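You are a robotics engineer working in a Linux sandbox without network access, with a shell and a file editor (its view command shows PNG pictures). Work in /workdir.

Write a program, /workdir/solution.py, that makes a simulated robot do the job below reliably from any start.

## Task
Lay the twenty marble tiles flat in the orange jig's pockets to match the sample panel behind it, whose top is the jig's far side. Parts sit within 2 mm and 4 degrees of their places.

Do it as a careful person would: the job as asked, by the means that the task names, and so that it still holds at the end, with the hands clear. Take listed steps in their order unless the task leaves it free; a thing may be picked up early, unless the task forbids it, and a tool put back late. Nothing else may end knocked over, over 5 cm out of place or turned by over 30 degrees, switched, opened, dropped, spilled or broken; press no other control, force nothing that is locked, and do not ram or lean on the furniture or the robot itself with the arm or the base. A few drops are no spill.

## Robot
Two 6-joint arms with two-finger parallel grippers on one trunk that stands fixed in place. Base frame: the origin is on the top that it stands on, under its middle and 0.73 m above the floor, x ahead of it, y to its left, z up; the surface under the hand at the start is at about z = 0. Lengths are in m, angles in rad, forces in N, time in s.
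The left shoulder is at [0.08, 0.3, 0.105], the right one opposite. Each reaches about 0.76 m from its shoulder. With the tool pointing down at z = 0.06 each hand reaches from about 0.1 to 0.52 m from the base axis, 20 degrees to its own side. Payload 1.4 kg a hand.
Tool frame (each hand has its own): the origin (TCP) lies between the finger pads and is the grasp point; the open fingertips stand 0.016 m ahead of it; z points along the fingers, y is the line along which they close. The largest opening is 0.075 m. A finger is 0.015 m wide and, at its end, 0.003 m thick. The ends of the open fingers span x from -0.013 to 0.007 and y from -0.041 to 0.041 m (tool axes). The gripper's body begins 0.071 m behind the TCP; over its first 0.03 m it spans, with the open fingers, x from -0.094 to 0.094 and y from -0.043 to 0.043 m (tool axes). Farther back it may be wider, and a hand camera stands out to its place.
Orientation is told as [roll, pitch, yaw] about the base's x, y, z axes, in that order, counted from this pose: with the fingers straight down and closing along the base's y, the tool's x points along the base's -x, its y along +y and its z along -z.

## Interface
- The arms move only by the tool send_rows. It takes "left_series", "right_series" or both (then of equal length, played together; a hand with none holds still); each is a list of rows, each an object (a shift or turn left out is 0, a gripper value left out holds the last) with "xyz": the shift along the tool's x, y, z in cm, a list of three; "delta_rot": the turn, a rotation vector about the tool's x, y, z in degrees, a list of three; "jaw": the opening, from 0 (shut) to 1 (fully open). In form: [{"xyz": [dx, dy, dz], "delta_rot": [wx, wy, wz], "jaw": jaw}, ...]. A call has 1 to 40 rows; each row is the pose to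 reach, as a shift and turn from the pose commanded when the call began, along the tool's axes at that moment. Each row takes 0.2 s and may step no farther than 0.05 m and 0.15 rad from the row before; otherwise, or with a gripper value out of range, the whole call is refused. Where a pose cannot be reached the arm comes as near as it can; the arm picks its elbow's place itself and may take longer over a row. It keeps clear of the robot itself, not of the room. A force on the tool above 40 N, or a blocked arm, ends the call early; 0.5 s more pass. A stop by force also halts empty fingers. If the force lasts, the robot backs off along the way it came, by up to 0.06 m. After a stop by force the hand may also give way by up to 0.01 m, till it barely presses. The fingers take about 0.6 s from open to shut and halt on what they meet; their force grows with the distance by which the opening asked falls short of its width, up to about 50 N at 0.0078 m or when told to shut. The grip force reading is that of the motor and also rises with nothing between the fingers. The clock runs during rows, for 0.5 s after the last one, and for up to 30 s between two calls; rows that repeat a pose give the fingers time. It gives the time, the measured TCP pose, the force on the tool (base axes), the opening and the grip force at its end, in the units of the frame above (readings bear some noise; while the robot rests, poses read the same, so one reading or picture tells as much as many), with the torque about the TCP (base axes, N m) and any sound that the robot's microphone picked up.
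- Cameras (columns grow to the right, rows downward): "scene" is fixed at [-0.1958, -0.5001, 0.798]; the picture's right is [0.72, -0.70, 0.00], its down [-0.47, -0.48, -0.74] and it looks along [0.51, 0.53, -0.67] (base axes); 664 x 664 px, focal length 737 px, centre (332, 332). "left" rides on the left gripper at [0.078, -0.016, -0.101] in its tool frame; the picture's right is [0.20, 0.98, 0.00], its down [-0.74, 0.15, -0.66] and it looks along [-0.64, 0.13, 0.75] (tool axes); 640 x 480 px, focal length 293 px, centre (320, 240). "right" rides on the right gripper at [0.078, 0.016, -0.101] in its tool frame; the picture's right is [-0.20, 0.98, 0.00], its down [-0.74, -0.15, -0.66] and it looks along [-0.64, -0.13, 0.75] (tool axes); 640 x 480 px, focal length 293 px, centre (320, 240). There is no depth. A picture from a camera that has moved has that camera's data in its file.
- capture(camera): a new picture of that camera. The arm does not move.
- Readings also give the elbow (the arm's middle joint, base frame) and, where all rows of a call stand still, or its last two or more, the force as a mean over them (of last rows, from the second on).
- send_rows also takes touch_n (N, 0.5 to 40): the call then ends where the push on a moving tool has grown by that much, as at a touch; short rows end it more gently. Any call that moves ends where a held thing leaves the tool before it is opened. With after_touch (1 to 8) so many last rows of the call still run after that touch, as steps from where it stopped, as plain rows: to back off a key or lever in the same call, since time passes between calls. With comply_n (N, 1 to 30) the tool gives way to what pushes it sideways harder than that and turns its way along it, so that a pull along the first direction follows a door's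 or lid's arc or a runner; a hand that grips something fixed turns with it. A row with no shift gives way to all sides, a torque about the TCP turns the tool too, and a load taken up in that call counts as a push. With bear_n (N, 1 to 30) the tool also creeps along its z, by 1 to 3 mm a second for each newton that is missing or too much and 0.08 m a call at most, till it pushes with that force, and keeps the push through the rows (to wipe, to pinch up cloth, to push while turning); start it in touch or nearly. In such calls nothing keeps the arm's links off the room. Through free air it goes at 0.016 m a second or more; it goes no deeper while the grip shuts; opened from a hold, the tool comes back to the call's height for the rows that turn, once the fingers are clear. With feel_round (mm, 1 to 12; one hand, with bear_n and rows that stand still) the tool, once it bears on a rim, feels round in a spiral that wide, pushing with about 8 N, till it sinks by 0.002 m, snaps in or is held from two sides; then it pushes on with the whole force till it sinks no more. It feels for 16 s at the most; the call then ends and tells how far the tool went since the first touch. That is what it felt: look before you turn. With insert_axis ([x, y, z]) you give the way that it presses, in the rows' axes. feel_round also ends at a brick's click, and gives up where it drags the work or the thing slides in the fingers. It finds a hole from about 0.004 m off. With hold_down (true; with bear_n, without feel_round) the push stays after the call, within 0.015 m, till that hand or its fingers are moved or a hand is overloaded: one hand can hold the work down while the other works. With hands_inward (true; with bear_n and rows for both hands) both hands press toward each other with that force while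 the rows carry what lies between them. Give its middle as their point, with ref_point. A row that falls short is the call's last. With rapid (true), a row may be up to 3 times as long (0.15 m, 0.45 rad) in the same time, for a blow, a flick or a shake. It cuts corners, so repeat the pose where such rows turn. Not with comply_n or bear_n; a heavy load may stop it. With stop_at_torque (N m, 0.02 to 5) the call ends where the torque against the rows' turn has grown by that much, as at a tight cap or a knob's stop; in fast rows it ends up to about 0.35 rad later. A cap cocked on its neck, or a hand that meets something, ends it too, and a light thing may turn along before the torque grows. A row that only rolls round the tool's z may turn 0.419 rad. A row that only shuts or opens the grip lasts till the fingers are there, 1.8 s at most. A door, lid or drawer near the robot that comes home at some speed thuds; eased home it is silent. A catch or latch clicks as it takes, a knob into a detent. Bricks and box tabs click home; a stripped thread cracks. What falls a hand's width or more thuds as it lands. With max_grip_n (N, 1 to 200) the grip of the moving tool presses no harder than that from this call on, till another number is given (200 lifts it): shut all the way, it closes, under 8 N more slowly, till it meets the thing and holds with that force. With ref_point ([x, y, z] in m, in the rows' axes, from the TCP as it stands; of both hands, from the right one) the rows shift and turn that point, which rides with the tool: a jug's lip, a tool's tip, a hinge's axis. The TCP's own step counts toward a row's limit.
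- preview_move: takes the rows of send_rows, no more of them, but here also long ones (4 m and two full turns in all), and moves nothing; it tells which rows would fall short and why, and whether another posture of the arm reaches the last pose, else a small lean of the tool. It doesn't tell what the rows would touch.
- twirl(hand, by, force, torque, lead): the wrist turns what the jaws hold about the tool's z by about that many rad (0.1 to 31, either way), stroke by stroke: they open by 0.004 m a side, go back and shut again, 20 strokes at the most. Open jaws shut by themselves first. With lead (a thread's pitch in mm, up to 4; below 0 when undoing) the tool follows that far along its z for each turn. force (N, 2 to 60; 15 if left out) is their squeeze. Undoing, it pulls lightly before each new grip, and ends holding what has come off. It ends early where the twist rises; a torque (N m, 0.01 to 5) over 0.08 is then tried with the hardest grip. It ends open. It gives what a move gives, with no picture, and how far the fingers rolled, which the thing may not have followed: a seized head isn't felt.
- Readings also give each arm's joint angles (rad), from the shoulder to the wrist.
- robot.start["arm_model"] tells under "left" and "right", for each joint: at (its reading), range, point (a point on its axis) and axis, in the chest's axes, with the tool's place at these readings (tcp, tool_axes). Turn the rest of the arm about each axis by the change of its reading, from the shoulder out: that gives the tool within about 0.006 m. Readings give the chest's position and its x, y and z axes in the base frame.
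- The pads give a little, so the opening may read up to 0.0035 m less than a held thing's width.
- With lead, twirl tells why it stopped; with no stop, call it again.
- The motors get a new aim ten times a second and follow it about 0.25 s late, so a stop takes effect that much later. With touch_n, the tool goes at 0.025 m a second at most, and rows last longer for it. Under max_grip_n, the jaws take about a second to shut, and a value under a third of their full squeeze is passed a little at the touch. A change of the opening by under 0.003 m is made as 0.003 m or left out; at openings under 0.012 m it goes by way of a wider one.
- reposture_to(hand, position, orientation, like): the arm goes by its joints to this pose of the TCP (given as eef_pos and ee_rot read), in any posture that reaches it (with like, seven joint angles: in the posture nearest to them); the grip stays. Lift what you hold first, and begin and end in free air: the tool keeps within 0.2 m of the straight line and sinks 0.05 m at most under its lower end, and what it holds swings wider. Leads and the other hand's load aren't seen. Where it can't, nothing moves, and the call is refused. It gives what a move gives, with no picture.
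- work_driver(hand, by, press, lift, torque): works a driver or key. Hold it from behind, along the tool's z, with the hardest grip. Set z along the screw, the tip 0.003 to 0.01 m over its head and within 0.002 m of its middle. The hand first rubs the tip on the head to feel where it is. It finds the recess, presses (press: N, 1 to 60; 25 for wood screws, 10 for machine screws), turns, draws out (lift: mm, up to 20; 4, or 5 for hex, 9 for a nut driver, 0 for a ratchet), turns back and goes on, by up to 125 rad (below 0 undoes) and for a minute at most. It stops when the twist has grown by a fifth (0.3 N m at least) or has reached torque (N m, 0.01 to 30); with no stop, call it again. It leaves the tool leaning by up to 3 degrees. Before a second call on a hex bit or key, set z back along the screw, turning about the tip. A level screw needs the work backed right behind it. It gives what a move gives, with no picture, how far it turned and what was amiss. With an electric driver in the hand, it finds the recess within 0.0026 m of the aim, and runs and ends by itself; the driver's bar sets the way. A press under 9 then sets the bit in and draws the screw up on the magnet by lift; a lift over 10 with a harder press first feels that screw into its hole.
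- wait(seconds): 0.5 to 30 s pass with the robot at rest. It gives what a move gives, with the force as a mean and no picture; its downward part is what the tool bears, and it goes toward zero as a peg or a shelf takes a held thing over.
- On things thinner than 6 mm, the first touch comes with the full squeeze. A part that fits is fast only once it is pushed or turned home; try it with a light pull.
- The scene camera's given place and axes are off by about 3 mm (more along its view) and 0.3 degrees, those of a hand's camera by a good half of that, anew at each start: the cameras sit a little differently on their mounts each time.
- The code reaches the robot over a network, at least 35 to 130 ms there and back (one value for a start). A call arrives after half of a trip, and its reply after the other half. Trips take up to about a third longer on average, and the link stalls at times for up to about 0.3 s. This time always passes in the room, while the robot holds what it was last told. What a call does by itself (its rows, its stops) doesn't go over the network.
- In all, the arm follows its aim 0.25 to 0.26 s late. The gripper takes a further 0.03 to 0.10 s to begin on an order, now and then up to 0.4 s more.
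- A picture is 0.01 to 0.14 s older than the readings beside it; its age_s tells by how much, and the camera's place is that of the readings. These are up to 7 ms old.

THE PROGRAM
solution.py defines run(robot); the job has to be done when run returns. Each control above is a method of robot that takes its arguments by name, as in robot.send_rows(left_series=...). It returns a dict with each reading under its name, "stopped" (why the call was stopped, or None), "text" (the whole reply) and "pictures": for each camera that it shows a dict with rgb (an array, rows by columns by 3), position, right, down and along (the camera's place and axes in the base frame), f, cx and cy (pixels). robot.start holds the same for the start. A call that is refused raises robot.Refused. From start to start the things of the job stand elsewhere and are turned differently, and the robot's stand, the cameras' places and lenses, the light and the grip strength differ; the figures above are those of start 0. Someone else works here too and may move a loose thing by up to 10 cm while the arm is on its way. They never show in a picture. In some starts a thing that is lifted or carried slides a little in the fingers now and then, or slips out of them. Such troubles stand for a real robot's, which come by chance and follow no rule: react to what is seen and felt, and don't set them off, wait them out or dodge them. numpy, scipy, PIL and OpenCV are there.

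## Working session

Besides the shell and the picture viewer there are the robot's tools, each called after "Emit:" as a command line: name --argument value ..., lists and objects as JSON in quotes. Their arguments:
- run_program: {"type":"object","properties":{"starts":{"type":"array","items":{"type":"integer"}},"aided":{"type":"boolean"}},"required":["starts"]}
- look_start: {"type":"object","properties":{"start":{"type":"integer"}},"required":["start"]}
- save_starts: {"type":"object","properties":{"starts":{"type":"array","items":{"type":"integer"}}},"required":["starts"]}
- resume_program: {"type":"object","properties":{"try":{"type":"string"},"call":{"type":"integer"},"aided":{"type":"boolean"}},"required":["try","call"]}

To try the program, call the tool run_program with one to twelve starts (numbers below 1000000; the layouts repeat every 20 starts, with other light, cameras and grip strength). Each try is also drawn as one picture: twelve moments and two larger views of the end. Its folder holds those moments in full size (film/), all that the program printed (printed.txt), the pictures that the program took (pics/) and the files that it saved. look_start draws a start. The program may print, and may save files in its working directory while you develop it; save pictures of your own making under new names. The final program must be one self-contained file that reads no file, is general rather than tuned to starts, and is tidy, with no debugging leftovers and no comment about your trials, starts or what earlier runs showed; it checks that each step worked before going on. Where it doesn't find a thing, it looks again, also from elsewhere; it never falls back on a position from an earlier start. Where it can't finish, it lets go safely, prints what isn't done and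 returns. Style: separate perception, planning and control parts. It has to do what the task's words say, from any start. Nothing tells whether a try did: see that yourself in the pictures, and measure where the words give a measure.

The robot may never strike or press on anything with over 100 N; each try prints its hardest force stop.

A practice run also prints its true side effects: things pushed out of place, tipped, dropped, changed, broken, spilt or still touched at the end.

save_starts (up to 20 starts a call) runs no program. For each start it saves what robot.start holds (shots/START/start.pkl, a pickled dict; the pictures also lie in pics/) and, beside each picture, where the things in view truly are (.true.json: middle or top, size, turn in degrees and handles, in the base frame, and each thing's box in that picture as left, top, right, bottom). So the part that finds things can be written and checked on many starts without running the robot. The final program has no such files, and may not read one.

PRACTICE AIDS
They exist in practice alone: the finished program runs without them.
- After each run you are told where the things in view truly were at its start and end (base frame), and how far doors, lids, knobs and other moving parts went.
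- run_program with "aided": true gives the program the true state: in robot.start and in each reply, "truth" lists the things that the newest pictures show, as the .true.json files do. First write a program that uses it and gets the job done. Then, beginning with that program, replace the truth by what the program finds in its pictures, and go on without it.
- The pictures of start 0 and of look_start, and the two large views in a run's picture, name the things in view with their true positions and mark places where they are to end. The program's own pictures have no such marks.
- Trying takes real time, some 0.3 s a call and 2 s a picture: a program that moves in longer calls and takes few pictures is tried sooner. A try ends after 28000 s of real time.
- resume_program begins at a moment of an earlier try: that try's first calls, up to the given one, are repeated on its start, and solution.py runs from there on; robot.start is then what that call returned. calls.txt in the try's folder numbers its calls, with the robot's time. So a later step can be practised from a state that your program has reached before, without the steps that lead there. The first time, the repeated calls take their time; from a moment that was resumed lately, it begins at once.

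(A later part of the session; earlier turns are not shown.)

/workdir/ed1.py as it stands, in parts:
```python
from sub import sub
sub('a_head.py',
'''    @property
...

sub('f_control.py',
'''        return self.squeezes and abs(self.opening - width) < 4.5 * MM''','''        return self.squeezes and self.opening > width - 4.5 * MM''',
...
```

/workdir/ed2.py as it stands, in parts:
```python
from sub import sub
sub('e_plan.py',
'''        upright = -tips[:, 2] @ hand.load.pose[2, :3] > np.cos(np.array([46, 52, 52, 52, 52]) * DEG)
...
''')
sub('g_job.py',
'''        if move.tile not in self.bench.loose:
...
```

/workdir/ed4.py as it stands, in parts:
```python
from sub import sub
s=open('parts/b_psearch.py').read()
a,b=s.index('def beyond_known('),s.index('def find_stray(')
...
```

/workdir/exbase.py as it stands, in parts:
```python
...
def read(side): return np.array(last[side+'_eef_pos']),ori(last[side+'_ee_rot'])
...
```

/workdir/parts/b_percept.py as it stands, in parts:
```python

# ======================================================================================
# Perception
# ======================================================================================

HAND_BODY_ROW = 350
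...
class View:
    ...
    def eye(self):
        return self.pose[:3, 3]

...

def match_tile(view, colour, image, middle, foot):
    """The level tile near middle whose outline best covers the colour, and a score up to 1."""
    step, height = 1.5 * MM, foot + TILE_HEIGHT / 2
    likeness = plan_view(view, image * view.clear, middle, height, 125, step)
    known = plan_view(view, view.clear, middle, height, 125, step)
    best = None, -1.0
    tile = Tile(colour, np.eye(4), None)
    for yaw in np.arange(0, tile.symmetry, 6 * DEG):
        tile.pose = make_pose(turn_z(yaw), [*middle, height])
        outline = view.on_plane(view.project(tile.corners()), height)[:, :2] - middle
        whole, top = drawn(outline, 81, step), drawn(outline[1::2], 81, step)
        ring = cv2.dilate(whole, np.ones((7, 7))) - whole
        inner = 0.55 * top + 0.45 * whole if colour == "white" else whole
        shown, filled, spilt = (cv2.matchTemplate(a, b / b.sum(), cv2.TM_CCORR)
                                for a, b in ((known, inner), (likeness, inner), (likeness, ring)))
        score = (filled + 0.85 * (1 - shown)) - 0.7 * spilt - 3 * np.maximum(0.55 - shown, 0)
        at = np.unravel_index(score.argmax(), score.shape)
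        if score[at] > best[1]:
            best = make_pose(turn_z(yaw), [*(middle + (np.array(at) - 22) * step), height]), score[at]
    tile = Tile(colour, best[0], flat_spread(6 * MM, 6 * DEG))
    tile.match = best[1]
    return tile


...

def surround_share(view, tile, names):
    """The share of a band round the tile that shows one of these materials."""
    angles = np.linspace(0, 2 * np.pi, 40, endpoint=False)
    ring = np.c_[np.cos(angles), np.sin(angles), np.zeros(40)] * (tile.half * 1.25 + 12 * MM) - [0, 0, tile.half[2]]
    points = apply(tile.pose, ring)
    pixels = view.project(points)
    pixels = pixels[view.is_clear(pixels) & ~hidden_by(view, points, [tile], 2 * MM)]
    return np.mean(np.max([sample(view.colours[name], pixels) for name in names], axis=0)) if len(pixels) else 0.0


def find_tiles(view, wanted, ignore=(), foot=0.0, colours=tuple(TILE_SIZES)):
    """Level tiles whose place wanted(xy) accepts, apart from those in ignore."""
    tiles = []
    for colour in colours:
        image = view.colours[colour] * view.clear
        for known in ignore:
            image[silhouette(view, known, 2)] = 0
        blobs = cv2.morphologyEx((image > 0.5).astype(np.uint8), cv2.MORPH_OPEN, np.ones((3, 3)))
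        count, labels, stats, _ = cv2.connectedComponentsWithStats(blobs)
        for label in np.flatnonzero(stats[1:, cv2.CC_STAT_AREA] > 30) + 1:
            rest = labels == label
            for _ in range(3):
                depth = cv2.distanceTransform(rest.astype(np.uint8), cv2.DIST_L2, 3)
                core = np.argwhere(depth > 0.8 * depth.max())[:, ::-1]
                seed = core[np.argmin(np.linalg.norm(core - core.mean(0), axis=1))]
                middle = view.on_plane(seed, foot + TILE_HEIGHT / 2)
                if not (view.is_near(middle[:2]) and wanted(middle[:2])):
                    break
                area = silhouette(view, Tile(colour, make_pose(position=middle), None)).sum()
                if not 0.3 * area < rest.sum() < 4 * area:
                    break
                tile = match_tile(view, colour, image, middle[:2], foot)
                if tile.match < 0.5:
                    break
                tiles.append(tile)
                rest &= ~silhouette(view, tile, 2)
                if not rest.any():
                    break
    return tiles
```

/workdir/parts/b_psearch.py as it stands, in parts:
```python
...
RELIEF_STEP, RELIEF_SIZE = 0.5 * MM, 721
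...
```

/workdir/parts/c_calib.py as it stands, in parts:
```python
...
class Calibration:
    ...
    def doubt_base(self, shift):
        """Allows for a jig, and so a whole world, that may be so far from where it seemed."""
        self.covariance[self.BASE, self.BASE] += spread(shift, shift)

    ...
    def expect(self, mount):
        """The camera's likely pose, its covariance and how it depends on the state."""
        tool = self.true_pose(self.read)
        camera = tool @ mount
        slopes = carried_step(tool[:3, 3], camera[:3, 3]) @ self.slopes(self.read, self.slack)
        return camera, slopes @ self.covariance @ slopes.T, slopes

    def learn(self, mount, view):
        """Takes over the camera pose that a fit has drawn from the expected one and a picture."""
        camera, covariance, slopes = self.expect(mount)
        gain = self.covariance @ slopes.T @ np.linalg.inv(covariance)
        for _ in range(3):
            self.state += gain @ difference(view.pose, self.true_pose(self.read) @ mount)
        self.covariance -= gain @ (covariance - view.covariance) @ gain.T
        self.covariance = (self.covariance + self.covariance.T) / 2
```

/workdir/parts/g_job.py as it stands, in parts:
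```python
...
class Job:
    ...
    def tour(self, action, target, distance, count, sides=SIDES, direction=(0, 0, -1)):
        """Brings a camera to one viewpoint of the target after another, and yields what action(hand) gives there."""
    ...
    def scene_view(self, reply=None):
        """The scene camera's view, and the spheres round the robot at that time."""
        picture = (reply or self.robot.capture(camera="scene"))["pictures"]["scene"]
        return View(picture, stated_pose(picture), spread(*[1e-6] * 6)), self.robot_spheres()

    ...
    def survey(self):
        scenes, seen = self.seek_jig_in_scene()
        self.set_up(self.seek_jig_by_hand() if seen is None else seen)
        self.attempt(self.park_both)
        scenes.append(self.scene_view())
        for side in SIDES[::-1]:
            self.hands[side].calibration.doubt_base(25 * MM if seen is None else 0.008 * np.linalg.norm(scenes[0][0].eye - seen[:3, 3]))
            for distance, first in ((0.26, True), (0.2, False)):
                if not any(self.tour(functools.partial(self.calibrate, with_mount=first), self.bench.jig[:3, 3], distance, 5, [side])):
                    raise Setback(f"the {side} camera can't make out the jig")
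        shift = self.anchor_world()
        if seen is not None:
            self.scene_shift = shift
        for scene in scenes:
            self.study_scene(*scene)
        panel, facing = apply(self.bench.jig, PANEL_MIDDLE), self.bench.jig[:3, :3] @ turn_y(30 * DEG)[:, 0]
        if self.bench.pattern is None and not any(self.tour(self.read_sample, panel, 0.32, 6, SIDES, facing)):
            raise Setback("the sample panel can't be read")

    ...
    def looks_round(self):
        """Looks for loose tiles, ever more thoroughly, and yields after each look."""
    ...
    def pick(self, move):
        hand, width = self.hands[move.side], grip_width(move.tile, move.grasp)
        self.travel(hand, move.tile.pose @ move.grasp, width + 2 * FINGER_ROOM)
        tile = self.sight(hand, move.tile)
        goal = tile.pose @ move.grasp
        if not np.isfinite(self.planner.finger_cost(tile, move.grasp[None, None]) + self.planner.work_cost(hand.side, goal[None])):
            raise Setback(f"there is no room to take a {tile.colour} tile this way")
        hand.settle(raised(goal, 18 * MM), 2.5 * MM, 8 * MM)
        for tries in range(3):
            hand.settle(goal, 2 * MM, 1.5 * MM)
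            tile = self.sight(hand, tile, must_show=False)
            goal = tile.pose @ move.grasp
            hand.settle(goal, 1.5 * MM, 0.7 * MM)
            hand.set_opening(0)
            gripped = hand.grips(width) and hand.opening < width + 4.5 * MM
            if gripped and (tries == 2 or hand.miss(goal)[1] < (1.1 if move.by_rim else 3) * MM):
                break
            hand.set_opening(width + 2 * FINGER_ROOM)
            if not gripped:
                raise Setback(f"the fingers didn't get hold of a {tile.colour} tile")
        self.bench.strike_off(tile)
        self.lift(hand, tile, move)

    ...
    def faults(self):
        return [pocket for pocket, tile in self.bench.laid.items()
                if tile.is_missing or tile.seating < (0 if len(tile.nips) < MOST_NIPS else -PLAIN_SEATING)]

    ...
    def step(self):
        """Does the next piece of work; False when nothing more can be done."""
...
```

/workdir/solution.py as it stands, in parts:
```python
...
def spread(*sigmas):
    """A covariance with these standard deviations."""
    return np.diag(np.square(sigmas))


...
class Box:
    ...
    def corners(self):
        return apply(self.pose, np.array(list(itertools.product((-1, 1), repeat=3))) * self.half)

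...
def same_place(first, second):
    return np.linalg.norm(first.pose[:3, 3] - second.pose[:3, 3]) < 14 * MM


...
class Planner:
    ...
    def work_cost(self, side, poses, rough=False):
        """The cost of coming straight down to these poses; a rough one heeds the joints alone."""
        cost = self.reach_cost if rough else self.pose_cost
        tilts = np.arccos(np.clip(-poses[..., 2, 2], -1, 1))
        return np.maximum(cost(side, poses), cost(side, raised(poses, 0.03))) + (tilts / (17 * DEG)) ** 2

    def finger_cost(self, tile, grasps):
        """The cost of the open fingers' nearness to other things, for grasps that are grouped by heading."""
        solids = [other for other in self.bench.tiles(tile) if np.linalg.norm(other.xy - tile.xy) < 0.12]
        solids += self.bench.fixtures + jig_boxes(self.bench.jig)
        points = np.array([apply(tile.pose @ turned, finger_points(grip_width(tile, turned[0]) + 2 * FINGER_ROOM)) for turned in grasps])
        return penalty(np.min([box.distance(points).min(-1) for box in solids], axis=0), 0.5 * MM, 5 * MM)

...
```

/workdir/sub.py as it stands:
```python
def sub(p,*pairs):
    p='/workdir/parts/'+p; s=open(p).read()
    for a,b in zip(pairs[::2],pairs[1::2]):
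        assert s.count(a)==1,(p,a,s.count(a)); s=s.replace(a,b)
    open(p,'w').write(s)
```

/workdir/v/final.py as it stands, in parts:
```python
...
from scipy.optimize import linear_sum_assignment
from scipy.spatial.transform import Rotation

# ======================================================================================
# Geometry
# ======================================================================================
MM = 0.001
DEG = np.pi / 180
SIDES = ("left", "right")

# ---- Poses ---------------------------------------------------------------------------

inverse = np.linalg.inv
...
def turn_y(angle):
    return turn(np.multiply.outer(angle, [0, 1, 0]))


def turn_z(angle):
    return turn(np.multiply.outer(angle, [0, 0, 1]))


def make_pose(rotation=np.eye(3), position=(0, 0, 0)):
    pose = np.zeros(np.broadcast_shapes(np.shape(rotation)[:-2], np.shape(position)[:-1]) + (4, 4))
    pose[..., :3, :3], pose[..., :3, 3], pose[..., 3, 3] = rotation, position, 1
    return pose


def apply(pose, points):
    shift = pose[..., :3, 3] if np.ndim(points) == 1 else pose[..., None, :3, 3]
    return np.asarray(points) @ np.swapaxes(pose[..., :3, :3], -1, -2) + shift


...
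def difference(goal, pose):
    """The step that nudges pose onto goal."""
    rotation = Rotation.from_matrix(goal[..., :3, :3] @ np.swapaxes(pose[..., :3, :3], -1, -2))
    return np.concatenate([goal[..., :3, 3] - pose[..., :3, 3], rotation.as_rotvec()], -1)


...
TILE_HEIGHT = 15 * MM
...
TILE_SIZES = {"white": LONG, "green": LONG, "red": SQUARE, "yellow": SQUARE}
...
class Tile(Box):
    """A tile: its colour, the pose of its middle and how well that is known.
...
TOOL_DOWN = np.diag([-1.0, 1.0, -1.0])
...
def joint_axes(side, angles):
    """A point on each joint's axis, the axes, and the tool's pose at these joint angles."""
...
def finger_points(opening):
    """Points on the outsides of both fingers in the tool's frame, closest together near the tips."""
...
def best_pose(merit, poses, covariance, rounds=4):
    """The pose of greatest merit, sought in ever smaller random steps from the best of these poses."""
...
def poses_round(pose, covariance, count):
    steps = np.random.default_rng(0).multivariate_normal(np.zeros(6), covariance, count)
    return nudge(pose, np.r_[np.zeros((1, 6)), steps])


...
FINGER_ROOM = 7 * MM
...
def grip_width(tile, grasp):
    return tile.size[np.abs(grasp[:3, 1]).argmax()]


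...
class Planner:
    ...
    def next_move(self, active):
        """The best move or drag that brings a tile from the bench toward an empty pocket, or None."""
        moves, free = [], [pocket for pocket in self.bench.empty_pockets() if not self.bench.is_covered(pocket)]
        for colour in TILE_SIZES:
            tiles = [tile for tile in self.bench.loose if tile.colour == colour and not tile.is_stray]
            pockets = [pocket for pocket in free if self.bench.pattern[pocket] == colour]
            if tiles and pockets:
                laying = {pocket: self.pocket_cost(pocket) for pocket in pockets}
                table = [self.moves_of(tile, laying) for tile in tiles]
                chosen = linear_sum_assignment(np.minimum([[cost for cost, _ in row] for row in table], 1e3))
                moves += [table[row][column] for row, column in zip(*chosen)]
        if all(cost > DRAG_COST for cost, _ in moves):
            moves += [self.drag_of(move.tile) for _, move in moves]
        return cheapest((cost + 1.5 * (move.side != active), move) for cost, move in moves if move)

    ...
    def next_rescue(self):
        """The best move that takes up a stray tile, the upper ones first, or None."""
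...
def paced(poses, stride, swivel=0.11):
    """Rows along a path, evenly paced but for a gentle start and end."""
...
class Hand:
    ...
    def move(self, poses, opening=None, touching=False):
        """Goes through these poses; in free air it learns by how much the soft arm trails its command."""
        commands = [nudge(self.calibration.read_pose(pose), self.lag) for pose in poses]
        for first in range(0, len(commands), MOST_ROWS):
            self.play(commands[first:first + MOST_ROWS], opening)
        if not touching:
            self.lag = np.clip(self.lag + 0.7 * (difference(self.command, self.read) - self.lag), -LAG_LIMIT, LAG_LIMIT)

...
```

```bash
cd /workdir && python - <<'EOF'
from sub import sub
s=open('parts/b_percept.py').read()
a=s.index('def surround_share'); b=s.index('def find_tiles')
open('parts/b_percept.py','w').write(s[:a]+s[b:])
sub('b_percept.py','def match_tile(view, colour, image, middle, foot):','def match_tile(view, colour, image, middle):',
'1.5 * MM, foot + TILE_HEIGHT / 2','1.5 * MM, TILE_HEIGHT / 2',
'def find_tiles(view, wanted, ignore=(), foot=0.0, colours=tuple(TILE_SIZES)):','def find_tiles(view, wanted, ignore):',
'    for colour in colours:\n        image','    for colour in TILE_SIZES:\n        image',
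'seed, foot + TILE_HEIGHT / 2','seed, TILE_HEIGHT / 2','middle[:2], foot)','middle[:2])',
'count, labels, stats, _ =','_, labels, stats, _ =',
'tile = Tile(colour, np.eye(4), None)\n','tile = Tile(colour, np.eye(4))\n',
'Tile(colour, make_pose(position=middle), None)','Tile(colour, make_pose(position=middle))',
'\n# ======================================================================================\n# Perception','\n\n# ======================================================================================\n# Perception')
sub('c_calib.py','camera, covariance, slopes = self.expect(mount)','_, covariance, slopes = self.expect(mount)')
sub('g_job.py','''        for tries in range(3):
            self.line_up''','''        for _ in range(3):
            self.line_up''',
'''            self.hands[side].calibration.doubt_base(25 * MM if seen is None else 0.008 * np.linalg.norm(scenes[0][0].eye - seen[:3, 3]))
''','''            self.hands[side].calibration.doubt_base(doubt)
''',
'''        scenes.append(self.scene_view())
        for side in SIDES[::-1]:
''','''        scenes.append(self.scene_view())
        doubt = 25 * MM if seen is None else 0.008 * np.linalg.norm(scenes[0][0].eye - seen[:3, 3])
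        for side in SIDES[::-1]:
''')
sub('a_head.py','Rotation\n\n# ====','Rotation\n\n\n# ====','SIDES = ("left", "right")\n\n# ----','SIDES = ("left", "right")\n\n\n# ----')
EOF
cat parts/[a-y]_*.py > v/final.py; awk 'length>133{print NR": "$0}' v/final.py
```

```text
900:     shifts, yaws = np.array([-3.5, -2.5, -1.7, -0.8, -0.4, 0, 0.4, 0.8, 1.7, 2.5, 3.5]) * MM, np.array([-6, -3, -1.2, 0, 1.2, 3, 6]) * DEG
931:     held.pose, _ = best_pose(merit, np.r_[poses_round(expected, covariance, 400), poses_round(expected, slide, 1200)], covariance / 2)
1059:     _, _, stats, centres = cv2.connectedComponentsWithStats(cv2.morphologyEx((warm > 0.5).astype(np.uint8), cv2.MORPH_CLOSE, np.ones((3, 3))))
1540:         points = np.array([apply(tile.pose @ turned, finger_points(grip_width(tile, turned[0]) + 2 * FINGER_ROOM)) for turned in grasps])
1576:             cost, grasps = min((by_rim + costs, rim), (by_deep + relay, deep), (by_rim + relay + 2, rim), key=lambda way: way[0].min())
1676:         rotations = (turn_z(np.arange(0, 360, 15)[:, None] * DEG) @ turn_y(np.arange(-60, 21, 10) * DEG) @ TOOL_DOWN).reshape(-1, 3, 3)
1806:         rows = [{"xyz": (local[:3, 3] * 100).tolist(), "delta_rot": Rotation.from_matrix(local[:3, :3]).as_rotvec(degrees=True).tolist()}
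2016:                 if not any(self.tour(functools.partial(self.calibrate, with_mount=first), self.bench.jig[:3, 3], distance, 5, [side])):
2046:         hand.move(paced(joint_axes(hand.side, np.r_[np.linspace(start, drawn_in, 20), np.linspace(drawn_in, swung, 20)])[2], 30 * MM))
2338:             return any(self.planner.next_move(self.active) or self.planner.next_rescue() or self.faults() for _ in self.looks_round())
```

```bash
cd /workdir && python - <<'EOF'
from sub import sub
sub('b_psearch.py','''    shifts, yaws = np.array([-3.5, -2.5, -1.7, -0.8, -0.4, 0, 0.4, 0.8, 1.7, 2.5, 3.5]) * MM, np.array([-6, -3, -1.2, 0, 1.2, 3, 6]) * DEG
''','''    shifts = np.array([-3.5, -2.5, -1.7, -0.8, -0.4, 0, 0.4, 0.8, 1.7, 2.5, 3.5]) * MM
    yaws = np.array([-6, -3, -1.2, 0, 1.2, 3, 6]) * DEG
''','''    held.pose, _ = best_pose(merit, np.r_[poses_round(expected, covariance, 400), poses_round(expected, slide, 1200)], covariance / 2)
''','''    starts = np.r_[poses_round(expected, covariance, 400), poses_round(expected, slide, 1200)]
    held.pose, _ = best_pose(merit, starts, covariance / 2)
''')
sub('b_qjig.py','''    _, _, stats, centres = cv2.connectedComponentsWithStats(cv2.morphologyEx((warm > 0.5).astype(np.uint8), cv2.MORPH_CLOSE, np.ones((3, 3))))
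''','''    blobs = cv2.morphologyEx((warm > 0.5).astype(np.uint8), cv2.MORPH_CLOSE, np.ones((3, 3)))
    _, _, stats, centres = cv2.connectedComponentsWithStats(blobs)
''')
sub('e_plan.py','''        points = np.array([apply(tile.pose @ turned, finger_points(grip_width(tile, turned[0]) + 2 * FINGER_ROOM)) for turned in grasps])
''','''        points = np.array([apply(tile.pose @ turned, finger_points(grip_width(tile, turned[0]) + 2 * FINGER_ROOM))
                           for turned in grasps])
''','''            cost, grasps = min((by_rim + costs, rim), (by_deep + relay, deep), (by_rim + relay + 2, rim), key=lambda way: way[0].min())
''','''            ways = (by_rim + costs, rim), (by_deep + relay, deep), (by_rim + relay + 2, rim)
            cost, grasps = min(ways, key=lambda way: way[0].min())
''','''        rotations = (turn_z(np.arange(0, 360, 15)[:, None] * DEG) @ turn_y(np.arange(-60, 21, 10) * DEG) @ TOOL_DOWN).reshape(-1, 3, 3)
''','''        yaws, tilts = np.arange(0, 360, 15) * DEG, np.arange(-60, 21, 10) * DEG
        rotations = (turn_z(yaws[:, None]) @ turn_y(tilts) @ TOOL_DOWN).reshape(-1, 3, 3)
''')
sub('f_control.py','''        rows = [{"xyz": (local[:3, 3] * 100).tolist(), "delta_rot": Rotation.from_matrix(local[:3, :3]).as_rotvec(degrees=True).tolist()}
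                for local in inverse(self.command) @ np.array(commands)]
''','''        steps = difference(inverse(self.command) @ np.array(commands), np.eye(4))
        rows = [{"xyz": (step[:3] * 100).tolist(), "delta_rot": (step[3:] / DEG).tolist()} for step in steps]
''')
sub('g_job.py','''                if not any(self.tour(functools.partial(self.calibrate, with_mount=first), self.bench.jig[:3, 3], distance, 5, [side])):
''','''                calibrate = functools.partial(self.calibrate, with_mount=first)
                if not any(self.tour(calibrate, self.bench.jig[:3, 3], distance, 5, [side])):
''','''        hand.move(paced(joint_axes(hand.side, np.r_[np.linspace(start, drawn_in, 20), np.linspace(drawn_in, swung, 20)])[2], 30 * MM))
''','''        angles = np.r_[np.linspace(start, drawn_in, 20), np.linspace(drawn_in, swung, 20)]
        hand.move(paced(joint_axes(hand.side, angles)[2], 30 * MM))
''','''            return any(self.planner.next_move(self.active) or self.planner.next_rescue() or self.faults() for _ in self.looks_round())
''','''            return any(self.planner.next_move(self.active) or self.planner.next_rescue() or self.faults()
                       for _ in self.looks_round())
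''')
EOF
cat parts/[a-y]_*.py > v/final.py; awk 'length>130{print NR": "$0}' v/final.py; wc -l v/final.py; cat t19.py | head -30
```

```text
879:     rim = np.concatenate([np.linspace(a, b, int(np.linalg.norm(b - a) / (0.8 * RELIEF_STEP))) for a, b in zip(corners, corners[1:])])
1125:         self.covariance = spread(*[1.5 * DEG] * 6, 0.04, 0.04, 0.08, 0.08, 3 * MM, 3 * MM, 2 * MM, 0.3 * DEG, 0.3 * DEG, 0.3 * DEG,
2115:             new = [tile for tile in measured if tile.colour == lost.colour and not any(same_place(tile, other) for other in known)]
2151:         if not np.isfinite(self.planner.finger_cost(tile, move.grasp[None, None]) + self.planner.work_cost(hand.side, goal[None])):
2383 v/final.py
# offline planner test on scene pictures
from dev import *
J=pickle.load(open('v/jigs.pkl','rb'))
class R: pass
PAT=dict(zip(POCKETS,[dict(w='white',g='green',r='red',y='yellow')[c] for c in 'wwwwrggggyggggywwwwr']))
for s in (map(int,sys.argv[1:]) if sys.argv[1:] else range(20)):
    r=R(); r.start=start(s); job=Job(r); b=job.bench=Bench(J[s]); pl=job.planner=Planner(b,job.hands)
    t0=time.time(); job.study_scene(*job.scene_view(r.start)); n0=len(b.loose); t1=time.time()-t0
    T=[]
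    for f in glob.glob(f'shots/{s}/pics/000_*.true.json'):
        for x in json.load(open(f))['things']:
            c=x['name'].split()[0]
            if c in TILE_SIZES and not any(np.linalg.norm(t.xy-x['centre'][:2])<.01 for t in T): T.append(Tile(c,make_pose(turn_z(x['yaw']*DEG),[*x['centre'][:2],.0075])))
    extra=[t for t in b.loose if not any(same_place(t,u) for u in T)]
    b.loose=T+extra; b.pattern=PAT; b.bare=b.open.copy(); n=len(b.loose)
    out=[];act='left';bad=[];t0=time.time()
    def go(h,goal):
        o=job.hands[other_side(h.side)]; o.read=pl.parking[o.side]; o.calibration.read=o.read; o.calibration.PLAY=0
        rt=pl.route(h,pl.hover(h,goal))
        if rt is None: bad.append('noroute')
        elif len(rt)>30: bad.append(len(rt))
        h.read=pl.hover(h,goal); h.calibration.read=h.read
    for i in range(40):
        m=pl.next_move(act)
        if m is None: break
        if isinstance(m,Drag):
            out.append(f'<drag {m.side[0]} {round(np.arccos(-m.press[2,2])/DEG)} {m.shift}>'); m.tile.pose=make_pose(position=m.shift)@m.tile.pose; continue
        act=m.side; h=job.hands[act]; h.opening=grip_width(m.tile,m.grasp); go(h,m.tile.pose@m.grasp)
        h.load=Tile(m.tile.colour,inverse(m.grasp)); b.loose.remove(m.tile); tilt=round(np.arccos(-m.grasp[2,2])/DEG)
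        c=pl.work_cost(act,(m.tile.pose@m.grasp)[None])[0]-(tilt/17)**2
```

```bash
cd /workdir && python - <<'EOF'
from sub import sub
sub('b_psearch.py','''    rim = np.concatenate([np.linspace(a, b, int(np.linalg.norm(b - a) / (0.8 * RELIEF_STEP))) for a, b in zip(corners, corners[1:])])
''','''    rim = np.concatenate([np.linspace(a, b, int(np.linalg.norm(b - a) / (0.8 * RELIEF_STEP)))
                          for a, b in zip(corners, corners[1:])])
''')
sub('c_calib.py','''        self.covariance = spread(*[1.5 * DEG] * 6, 0.04, 0.04, 0.08, 0.08, 3 * MM, 3 * MM, 2 * MM, 0.3 * DEG, 0.3 * DEG, 0.3 * DEG,
                                 *[1.5 * MM] * 3, *[0.5 * DEG] * 3, 0.5, *np.sqrt(np.diag(self.LOCAL_SPREAD)))
''','''        joints, sags = [1.5 * DEG] * 6, [0.04, 0.04, 0.08, 0.08]
        base, tool = [3 * MM, 3 * MM, 2 * MM] + [0.3 * DEG] * 3, [1.5 * MM] * 3 + [0.5 * DEG] * 3
        self.covariance = spread(*joints, *sags, *base, *tool, 0.5, *np.sqrt(np.diag(self.LOCAL_SPREAD)))
''')
sub('g_job.py','''            new = [tile for tile in measured if tile.colour == lost.colour and not any(same_place(tile, other) for other in known)]
''','''            new = [tile for tile in measured
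                   if tile.colour == lost.colour and not any(same_place(tile, other) for other in known)]
''','''        if not np.isfinite(self.planner.finger_cost(tile, move.grasp[None, None]) + self.planner.work_cost(hand.side, goal[None])):
''','''        cost = self.planner.finger_cost(tile, move.grasp[None, None]) + self.planner.work_cost(hand.side, goal[None])
        if not np.isfinite(cost):
''')
EOF
sed -i 's/m.press\[2,2\]/m.rake[2,2]/; s/m.tile.pose=make_pose(position=m.shift)@m.tile.pose/m.tile.pose=m.tile.pose@make_pose(position=m.shift)/' t19.py
(python t19.py 0 1 2 3 4 5 6 7 8 9 > v/m1.txt 2>&1 & python t19.py 10 11 12 13 14 15 16 17 18 19 > v/m2.txt 2>&1; wait); cat v/m1.txt v/m2.txt | cut -c1-260
cat parts/[a-z]_*.py > solution.py; python -c "import solution"; cat ev.sh
```

```text
0 scene 15 2.8 known 19 laid 19 l l l l l l l l5 l5 l5 l5 r r r r r10 r5 l20 l15! [60, 60] left [] park [30, -70] 10
1 scene 16 2.8 known 19 laid 19 l l l l l5 l l l5 r r r r r r r r5 r10 l15 r20 [60, 60] left [] park [0, -70] 10
2 scene 17 2.7 known 18 laid 18 l l l l l l l l l l l5 l10 l10 r5 r10 r5 l15 [L35] l [60, 60] left [] park [50, -70] 21
3 scene 14 2.4 known 18 laid 18 l l l l l l l l l l5 l l5 r r r r5 r10 r10 [60] left [] park [30, -70] 10
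4 scene 18 3.0 known 19 laid 19 l l l l l l l l l l l5 l l5 r5 r15 r15 l15 r20 [L30!] l [60, 60, 60, 60] left [] park [50, -70] 21
5 scene 18 3.1 known 20 laid 20 l l l l l l5 l5 l10 l10 r r r r r r r r5 r5 r10 r20 [60, 60, 60] left [] park [0, -70] 13
6 scene 13 2.0 known 18 laid 18 l l l l l l l l l5 r r r r10 r5 r5 l10! [R30!] r5 <drag l 45 [-0.   -0.06  0.  ]> [L35] l [60, 60, 60, 60, 60] left [] park [30, -70] 24
7 scene 17 2.5 known 20 laid 20 l l l l l l l l l l l l l r r r r r r5! [L35!] l [60, 60, 60, 60] left [] park [40, -70] 19
8 scene 14 2.2 known 18 laid 18 l l l l l l5 l5 l l5 r r r r r5 r5 r5 r20 l20! [60, 60] left [] park [10, -70] 9
9 scene 15 2.6 known 19 laid 19 l l l l l l l l5 l5 r r r r r r r5 r5 l10 l15 [60, 60] left [] park [10, -70] 11
10 scene 19 3.0 known 20 laid 20 l l l l l l l l l l l l l5 l l10 l5 l10 l20 l20! [L30] l [60, 60] left [] park [70, -70] 22
11 scene 20 3.0 known 20 laid 20 l l l l l l l l l l l l l l l5 l5 l l10 l15 r10 [60, 60, 60, 60] left [] park [70, -70] 11
12 scene 19 2.7 known 19 laid 19 l l l l l l l l l5 l l l l10 l10 r r5 r10 r10 l20! [60, 60, 60] left [] park [50, -70] 10
13 scene 14 2.5 known 19 laid 19 l l l l l l l l l5 r r r r r r5 r5 r10 r10! l15 [60] left [] park [20, -70] 11
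14 scene 14 2.3 known 18 laid 18 l l l l l l l5 r r r r r r r15 r15 l15 l20 r20 [60, 60, 60] left [] park [0, -70] 10
15 scene 17 3.0 known 19 laid 19 l l l l l l l l l5 l10 l5 r r r r r5 r r5 r [60] left [] park [30, -70] 11
16 scene 13 2.3 known 18 laid 18 l l l l l l l l l5 l l r r r r r5 r10 [L35!] l [60] left [] park [30, -70] 19
17 scene 17 3.6 known 19 laid 19 l l l l l l l5 l5 l10 r r r r r5 r r l5 r20 [R25] r [60, 60, 60] left [] park [10, -70] 17
18 scene 18 2.9 known 20 laid 20 l l l l l l l l l l l l5 l10 r r r r r5 r10 r20 [60] left [] park [30, -70] 11
19 scene 17 3.1 known 19 laid 19 l l l l l l l l l5 l l5 l l5 r5 r5 r10 r15 l20 [L40!] l [60, 60] left [] park [50, -70] 21
#!/bin/bash
for d in runs/$(printf %03d $1)_*; do echo "== $d"; grep "SETBACK\|HUNT\|hunted\|stray\|NIP\|nipped\|RESCUE\|PUT\|DRAG\|SEARCH\|SURVEYED\|inspected\|Not done\|Stopped\|Error\|END\|CAP\|eased False\|mount" $d/printed.txt | grep -v "^Setback" | cut -c1-${2:-170}; done
```

Emit:
run_program --starts '[26,33,35,36,37,38,39,46]'

```text
start 26: the program ran to its end; ended at 1010 s after 634 calls; force stops 0; side effects: none; picture: runs/022_start26/film.png
truly, at the start (base frame, m): white marble tile middle [0.216, -0.086, 0.008], turned -62.0 degrees; white marble tile middle [0.364, -0.219, 0.008], turned -90.0 degrees; green marble tile middle [0.311, 0.315, 0.008], turned -98.0 degrees; green marble tile middle [0.308, -0.224, 0.008], turned -91.0 degrees; red marble square middle [0.679, 0.236, 0.008], turned -167.0 degrees; white marble tile middle [0.218, 0.18, 0.008], turned -115.0 degrees; yellow marble square middle [0.6, -0.125, 0.008], turned 164.0 degrees; green marble tile middle [0.369, 0.337, 0.008], turned -83.0 degrees; white marble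 tile middle [0.108, -0.167, 0.008], turned 132.0 degrees; green marble tile middle [0.192, 0.3, 0.008], turned -76.0 degrees; green marble tile middle [0.366, 0.262, 0.008], turned -85.0 degrees; green marble tile middle [0.363, -0.125, 0.008], turned -92.0 degrees; white marble tile middle [0.3, -0.122, 0.008], turned -112.0 degrees; white marble tile middle [0.514, -0.193, 0.008], turned -77.0 degrees; yellow marble square middle [0.495, 0.334, 0.008], turned 0.0 degrees; green marble tile middle [0.29, 0.221, 0.008], turned -93.0 degrees
truly, at the end (base frame, m): white marble tile middle [0.273, 0.021, 0.016], turned 90.0 degrees; white marble tile middle [0.319, 0.035, 0.016], turned -180.0 degrees; green marble tile middle [0.332, 0.081, 0.016], turned 90.0 degrees; green marble tile middle [0.379, -0.026, 0.016], turned 0.0 degrees; red marble square middle [0.393, 0.095, 0.016], turned 89.0 degrees; white marble tile middle [0.364, 0.11, 0.016], turned 90.0 degrees; yellow marble square middle [0.393, 0.004, 0.016], turned -180.0 degrees; green marble tile middle [0.318, 0.125, 0.016], turned 180.0 degrees; white marble tile middle [0.423, 0.08, 0.016], turned -90.0 degrees; green marble tile middle [0.273, 0.111, 0.016], turned -90.0 degrees; green marble tile middle [0.408, 0.036, 0.016], turned 0.0 degrees; green marble tile middle [0.363, 0.02, 0.016], turned -90.0 degrees; white marble tile middle [0.287, -0.025, 0.016], turned -180.0 degrees; white marble tile middle [0.333, -0.01, 0.016], turned -90.0 degrees; yellow marble square middle [0.302, 0.095, 0.016], turned -180.0 degrees; green marble tile middle [0.287, 0.064, 0.016], turned 180.0 degrees
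2.3 4:+0.3
[588 917s]    look inn [0.1, -0.1, 1.1, 0.2, 0.2, 0.0] jig 0/0.00 meas 1 loose 1 
[588 917s]      doubt 13:+2.3 4:+0.3
[594 922s]    look inn [0.4, -0.1, 0.5, 0.1, 0.3, 0.0] jig 0/0.00 meas 1 loose 1 
[594 922s]      doubt 13:+2.3 4:+0.3
[599 929s] LAY 9
[601 933s]    look inn [-0.2, -0.5, -1.7, 0.0, -0.3, 0.1] jig 809/0.95 meas 0 loose 0 held 0.91/0.74 [0.2, 0.4, 1.0, 0.0, -0.6, -0.2]
[601 933s]      doubt 13:+2.3
[607 938s]    look inn [0.3, 0.6, 0.3, -0.1, 0.1, -0.0] jig 963/0.94 meas 0 loose 0 held 0.90/0.84 [-0.0, -0.5, 1.4, 0.1, -0.7, -0.0]
[607 938s]      doubt 13:+2.3
[609 940s]    look inn [-0.1, -0.3, -0.1, 0.0, 0.1, 0.0] jig 961/0.96 meas 0 loose 0 held 0.90/0.83 [-0.0, -0.5, 1.4, 0.1, -0.7, -0.0]
[609 940s]      doubt 13:+2.3
[611 942s]    look inn [0.0, -0.2, -0.2, 0.0, -0.0, 0.0] jig 946/0.96 meas 0 loose 0 held 0.93/0.83 [-0.2, -0.4, 1.5, 0.1, -0.6, -0.1]
[611 942s]      doubt 13:+2.3
[611 942s]   ease from [-0.4, -0.2, 8.3, 0.1, 0.1, -0.4]
[614 952s]   eased False [1.1, 2.7, 4.8, 0.8, -0.3, 0.2]
[616 953s]    look inn [-0.2, 0.4, 0.4, -0.0, 0.1, -0.0] jig 964/0.95 meas 0 loose 0 held 0.89/0.83 [-0.1, -0.4, 1.5, 0.1, -0.8, -0.1]
[616 953s]      doubt 13:+2.3
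[616 953s]   ease from [-0.5, -0.5, 7.8, 0.2, 0.2, -0.1]
[617 957s]   eased True [1.0, 0.1, 2.8, 0.0, -0.5, -0.0]
[621 961s]    look inn [0.6, -0.2, -0.6, 0.1, -0.1, -0.1] jig 868/0.97 meas 0 loose 0 
[621 961s]      doubt 13:+2.3 9:+1.1
[621 961s]   laid 20 seating 1.1 [-0.0, -0.4, 0.0, 0.0, 0.0, 0.0]
[621 961s] INSPECT
[623 965s]    look inn [-0.6, 0.3, -0.9, -0.3, 0.0, 0.1] jig 949/0.96 meas 0 loose 0 
[623 965s]      doubt 18:+0.3 0:+0.8 12:+0.7 3:-1.5 10:-3.7 11:-0.3 14:-0.3 5:-0.2 19:+1.4 6:+0.3 17:+0.3 7:-0.1 15:-0.0 8:+1.1 16:+0.9 2:-1.3 13:+1.4 4:+1.0 9:+0.1
[625 973s]    look inn [0.1, 0.3, -1.2, 0.1, -0.1, -0.1] jig 967/0.98 meas 0 loose 0 
[625 973s]      doubt 10:-2.4 14:-0.0 5:+0.2 17:-0.1 8:+2.4 4:+1.0
[627 980s]    look inn [0.0, -0.7, -0.5, -0.0, 0.1, 0.2] jig 932/0.98 meas 0 loose 0 
[627 980s]      doubt 14:+1.3 4:+1.2
[629 985s]    look inn [0.1, -0.5, -0.9, -0.2, -0.0, -0.0] jig 810/0.96 meas 0 loose 0 
[629 985s]      doubt 4:+2.2
[631 995s]    look inn [-0.3, 0.7, -1.7, -0.3, 0.1, 0.1] jig 1075/0.98 meas 0 loose 0 
[631 995s]      doubt 4:+1.4
[633 1002s]    look inn [0.5, -0.4, 0.4, 0.0, 0.2, 0.0] jig 915/0.96 meas 0 loose 0 
[633 1002s]   inspected 6 7 7 6 5 10 5 9 7 7 9 5 5 5 3 7 11 6 7 9
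All twenty tiles lie in their pockets.
[634 1010s] END cpu 154

start 33: the program ran to its end; ended at 1055 s after 643 calls; force stops 0; side effects: none; picture: runs/022_start33/film.png
truly, at the start (base frame, m): white marble tile middle [0.188, -0.151, 0.008], turned -96.0 degrees; white marble tile middle [0.348, -0.224, 0.008], turned 98.0 degrees; green marble tile middle [0.171, 0.196, 0.008], turned 63.0 degrees; green marble tile middle [0.291, -0.25, 0.008], turned -96.0 degrees; red marble square middle [0.519, 0.318, 0.008], turned -17.0 degrees; white marble tile middle [0.231, 0.228, 0.008], turned -86.0 degrees; yellow marble square middle [0.236, -0.276, 0.008], turned -174.0 degrees; green marble tile middle [0.302, 0.349, 0.008], turned 14.0 degrees; white marble tile middle [0.124, -0.186, 0.008], turned -100.0 degrees; green marble tile middle [0.204, 0.342, 0.008], turned -93.0 degrees; green marble tile middle [0.486, 0.222, 0.008], turned -73.0 degrees; green marble tile middle [0.364, -0.145, 0.008], turned -114.0 degrees; white marble tile middle [0.296, -0.117, 0.008], turned -102.0 degrees; white marble tile middle [0.507, -0.146, 0.008], turned -104.0 degrees; yellow marble square middle [0.5, 0.062, 0.008], turned -60.0 degrees; green marble tile middle [0.331, 0.293, 0.008], turned -13.0 degrees
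truly, at the end (base frame, m): white marble tile middle [0.424, 0.08, 0.016], turned 90.0 degrees; white marble tile middle [0.272, 0.02, 0.016], turned 90.0 degrees; green marble tile middle [0.287, 0.065, 0.016], turned 180.0 degrees; green marble tile middle [0.423, -0.011, 0.016], turned -90.0 degrees; red marble square middle [0.394, 0.095, 0.016], turned 0.0 degrees; white marble tile middle [0.364, 0.11, 0.016], turned 90.0 degrees; yellow marble square middle [0.394, 0.005, 0.016], turned 0.0 degrees; green marble tile middle [0.319, 0.126, 0.016], turned 0.0 degrees; white marble tile middle [0.378, 0.065, 0.016], turned 0.0 degrees; green marble tile middle [0.272, 0.11, 0.016], turned 90.0 degrees; green marble tile middle [0.408, 0.036, 0.016], turned 180.0 degrees; green marble tile middle [0.379, -0.025, 0.016], turned 0.0 degrees; white marble tile middle [0.288, -0.025, 0.016], turned 180.0 degrees; white marble tile middle [0.318, 0.035, 0.016], turned 0.0 degrees; yellow marble square middle [0.302, 0.094, 0.016], turned -90.0 degrees; green marble tile middle [0.332, 0.08, 0.016], turned 90.0 degrees
 938s]    look inn [-0.1, -0.0, -2.2, 0.2, -0.1, -0.0] jig 224/0.99 meas 1 loose 1 
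[577 938s]      doubt 6:+2.4
[580 942s]    look inn [-0.1, -0.3, 0.1, 0.2, -0.1, 0.0] jig 224/0.99 meas 1 loose 1 
[580 942s]      doubt 6:+2.4
[586 958s]    look inn [0.9, 0.0, 0.6, 0.2, -0.2, 0.1] jig 425/0.95 meas 0 loose 0 held 0.95/0.40 [-0.3, 0.7, 0.4, 2.0, 2.3, 0.1]
[590 964s] PUT white [57, 27, 15] [0.307, -0.107, 0.007] yaw -40 tilt 0
[590 964s] PICK left white [57, 27, 15] [0.307, -0.107, 0.007] yaw -40 tilt 0 w 57 tilt 0 rim True pocket 2
[593 975s]    look inn [-0.2, 2.2, -1.1, -0.0, -0.1, 0.0] jig 186/0.91 meas 1 loose 1 
[596 978s]    look inn [-0.3, -0.1, 0.2, 0.0, -0.0, -0.0] jig 55/0.85 meas 1 loose 1 
[603 985s]    look inn [0.3, 0.5, 0.2, -0.2, 0.1, -0.0] jig 44/0.91 meas 1 loose 1 
[611 992s]    look inn [-0.2, 0.1, -0.2, 0.0, -0.0, 0.1] jig 62/0.87 meas 1 loose 1 
[613 996s] LAY 2
[615 1002s]    look inn [-0.4, -0.9, 0.3, 0.2, 0.0, -0.0] jig 932/0.96 meas 0 loose 0 held 0.83/0.42 [-0.3, 0.6, 1.3, 1.0, -0.2, 0.1]
[619 1006s]    look inn [0.3, 0.6, 0.2, 0.0, 0.1, 0.0] jig 995/0.98 meas 0 loose 0 held 1.00/0.55 [-0.3, 0.4, 1.0, 0.2, -0.1, -0.0]
[626 1012s]    look inn [-0.0, -0.5, 0.1, -0.0, 0.0, -0.1] jig 989/0.98 meas 0 loose 0 held 1.00/0.50 [-0.3, 0.5, 1.1, 0.2, -0.0, 0.1]
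[629 1014s]    look inn [0.2, -0.1, -0.2, -0.0, 0.0, 0.0] jig 951/0.98 meas 0 loose 0 held 1.00/0.45 [-0.2, 0.2, 0.8, -0.1, -0.1, -0.0]
[629 1014s]   ease from [-0.4, -0.2, 7.4, -0.1, 0.2, 0.0]
[630 1019s]   eased True [0.3, 0.2, 0.6, -0.2, 0.1, 0.0]
[634 1023s]    look inn [-0.1, 0.0, -0.1, 0.1, 0.1, -0.0] jig 993/0.99 meas 0 loose 0 
[634 1023s]      doubt 2:+1.7
[634 1023s]   laid 20 seating 1.7 [0.4, 0.4, 0.0, 0.0, 0.0, 0.0]
[634 1023s] INSPECT
[636 1029s]    look inn [1.0, 0.9, -1.0, -0.3, 0.0, -0.0] jig 955/0.98 meas 0 loose 0 
[636 1029s]      doubt 3:-1.6 8:-1.0 5:-0.0 0:+1.4 11:-0.3 10:+0.3 4:+0.1 12:+0.4 17:-0.2 19:+0.3 16:+1.5 7:+0.2 18:+1.0 1:-0.1 14:+1.2 15:+0.8 9:+1.5 6:+2.2 2:+0.9
[638 1038s]    look inn [-0.8, -1.3, 1.1, 0.2, -0.1, -0.1] jig 924/0.98 meas 0 loose 0 
[638 1038s]      doubt 8:+1.0 10:+0.7 17:+0.9 19:+1.0 18:+2.0
[640 1044s]    look inn [1.4, 0.8, -0.3, -0.3, -0.0, 0.0] jig 930/0.98 meas 0 loose 0 
[640 1044s]      doubt 17:+1.4 19:+1.8
[642 1050s]    look inn [-0.5, 1.3, -1.2, -0.0, -0.2, -0.1] jig 539/0.99 meas 0 loose 0 
[642 1050s]   inspected 10 11 5 7 3 6 7 6 5 3 6 9 5 13 7 11 10 5 7 4
All twenty tiles lie in their pockets.
[643 1055s] END cpu 136

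start 35: the program ran to its end; ended at 848 s after 533 calls; force stops 0; side effects: none; picture: runs/022_start35/film.png
truly, at the start (base frame, m): white marble tile middle [0.168, -0.124, 0.008], turned -67.0 degrees; white marble tile middle [0.376, -0.219, 0.008], turned -98.0 degrees; green marble tile middle [0.318, 0.355, 0.008], turned -93.0 degrees; green marble tile middle [0.295, -0.23, 0.008], turned -62.0 degrees; red marble square middle [0.29, 0.201, 0.008], turned 166.0 degrees; white marble tile middle [0.24, 0.237, 0.008], turned -91.0 degrees; yellow marble square middle [0.438, -0.075, 0.008], turned 129.0 degrees; green marble tile middle [0.372, 0.36, 0.008], turned -93.0 degrees; white marble tile middle [0.227, -0.166, 0.008], turned -92.0 degrees; green marble tile middle [0.25, 0.368, 0.008], turned -113.0 degrees; green marble tile middle [0.49, 0.228, 0.008], turned -105.0 degrees; green marble tile middle [0.376, -0.118, 0.008], turned -75.0 degrees; white marble tile middle [0.174, -0.006, 0.008], turned -59.0 degrees; white marble tile middle [0.432, -0.221, 0.008], turned -74.0 degrees; green marble tile middle [0.329, 0.263, 0.008], turned -102.0 degrees; red marble square middle [0.419, -0.291, 0.008], turned 171.0 degrees
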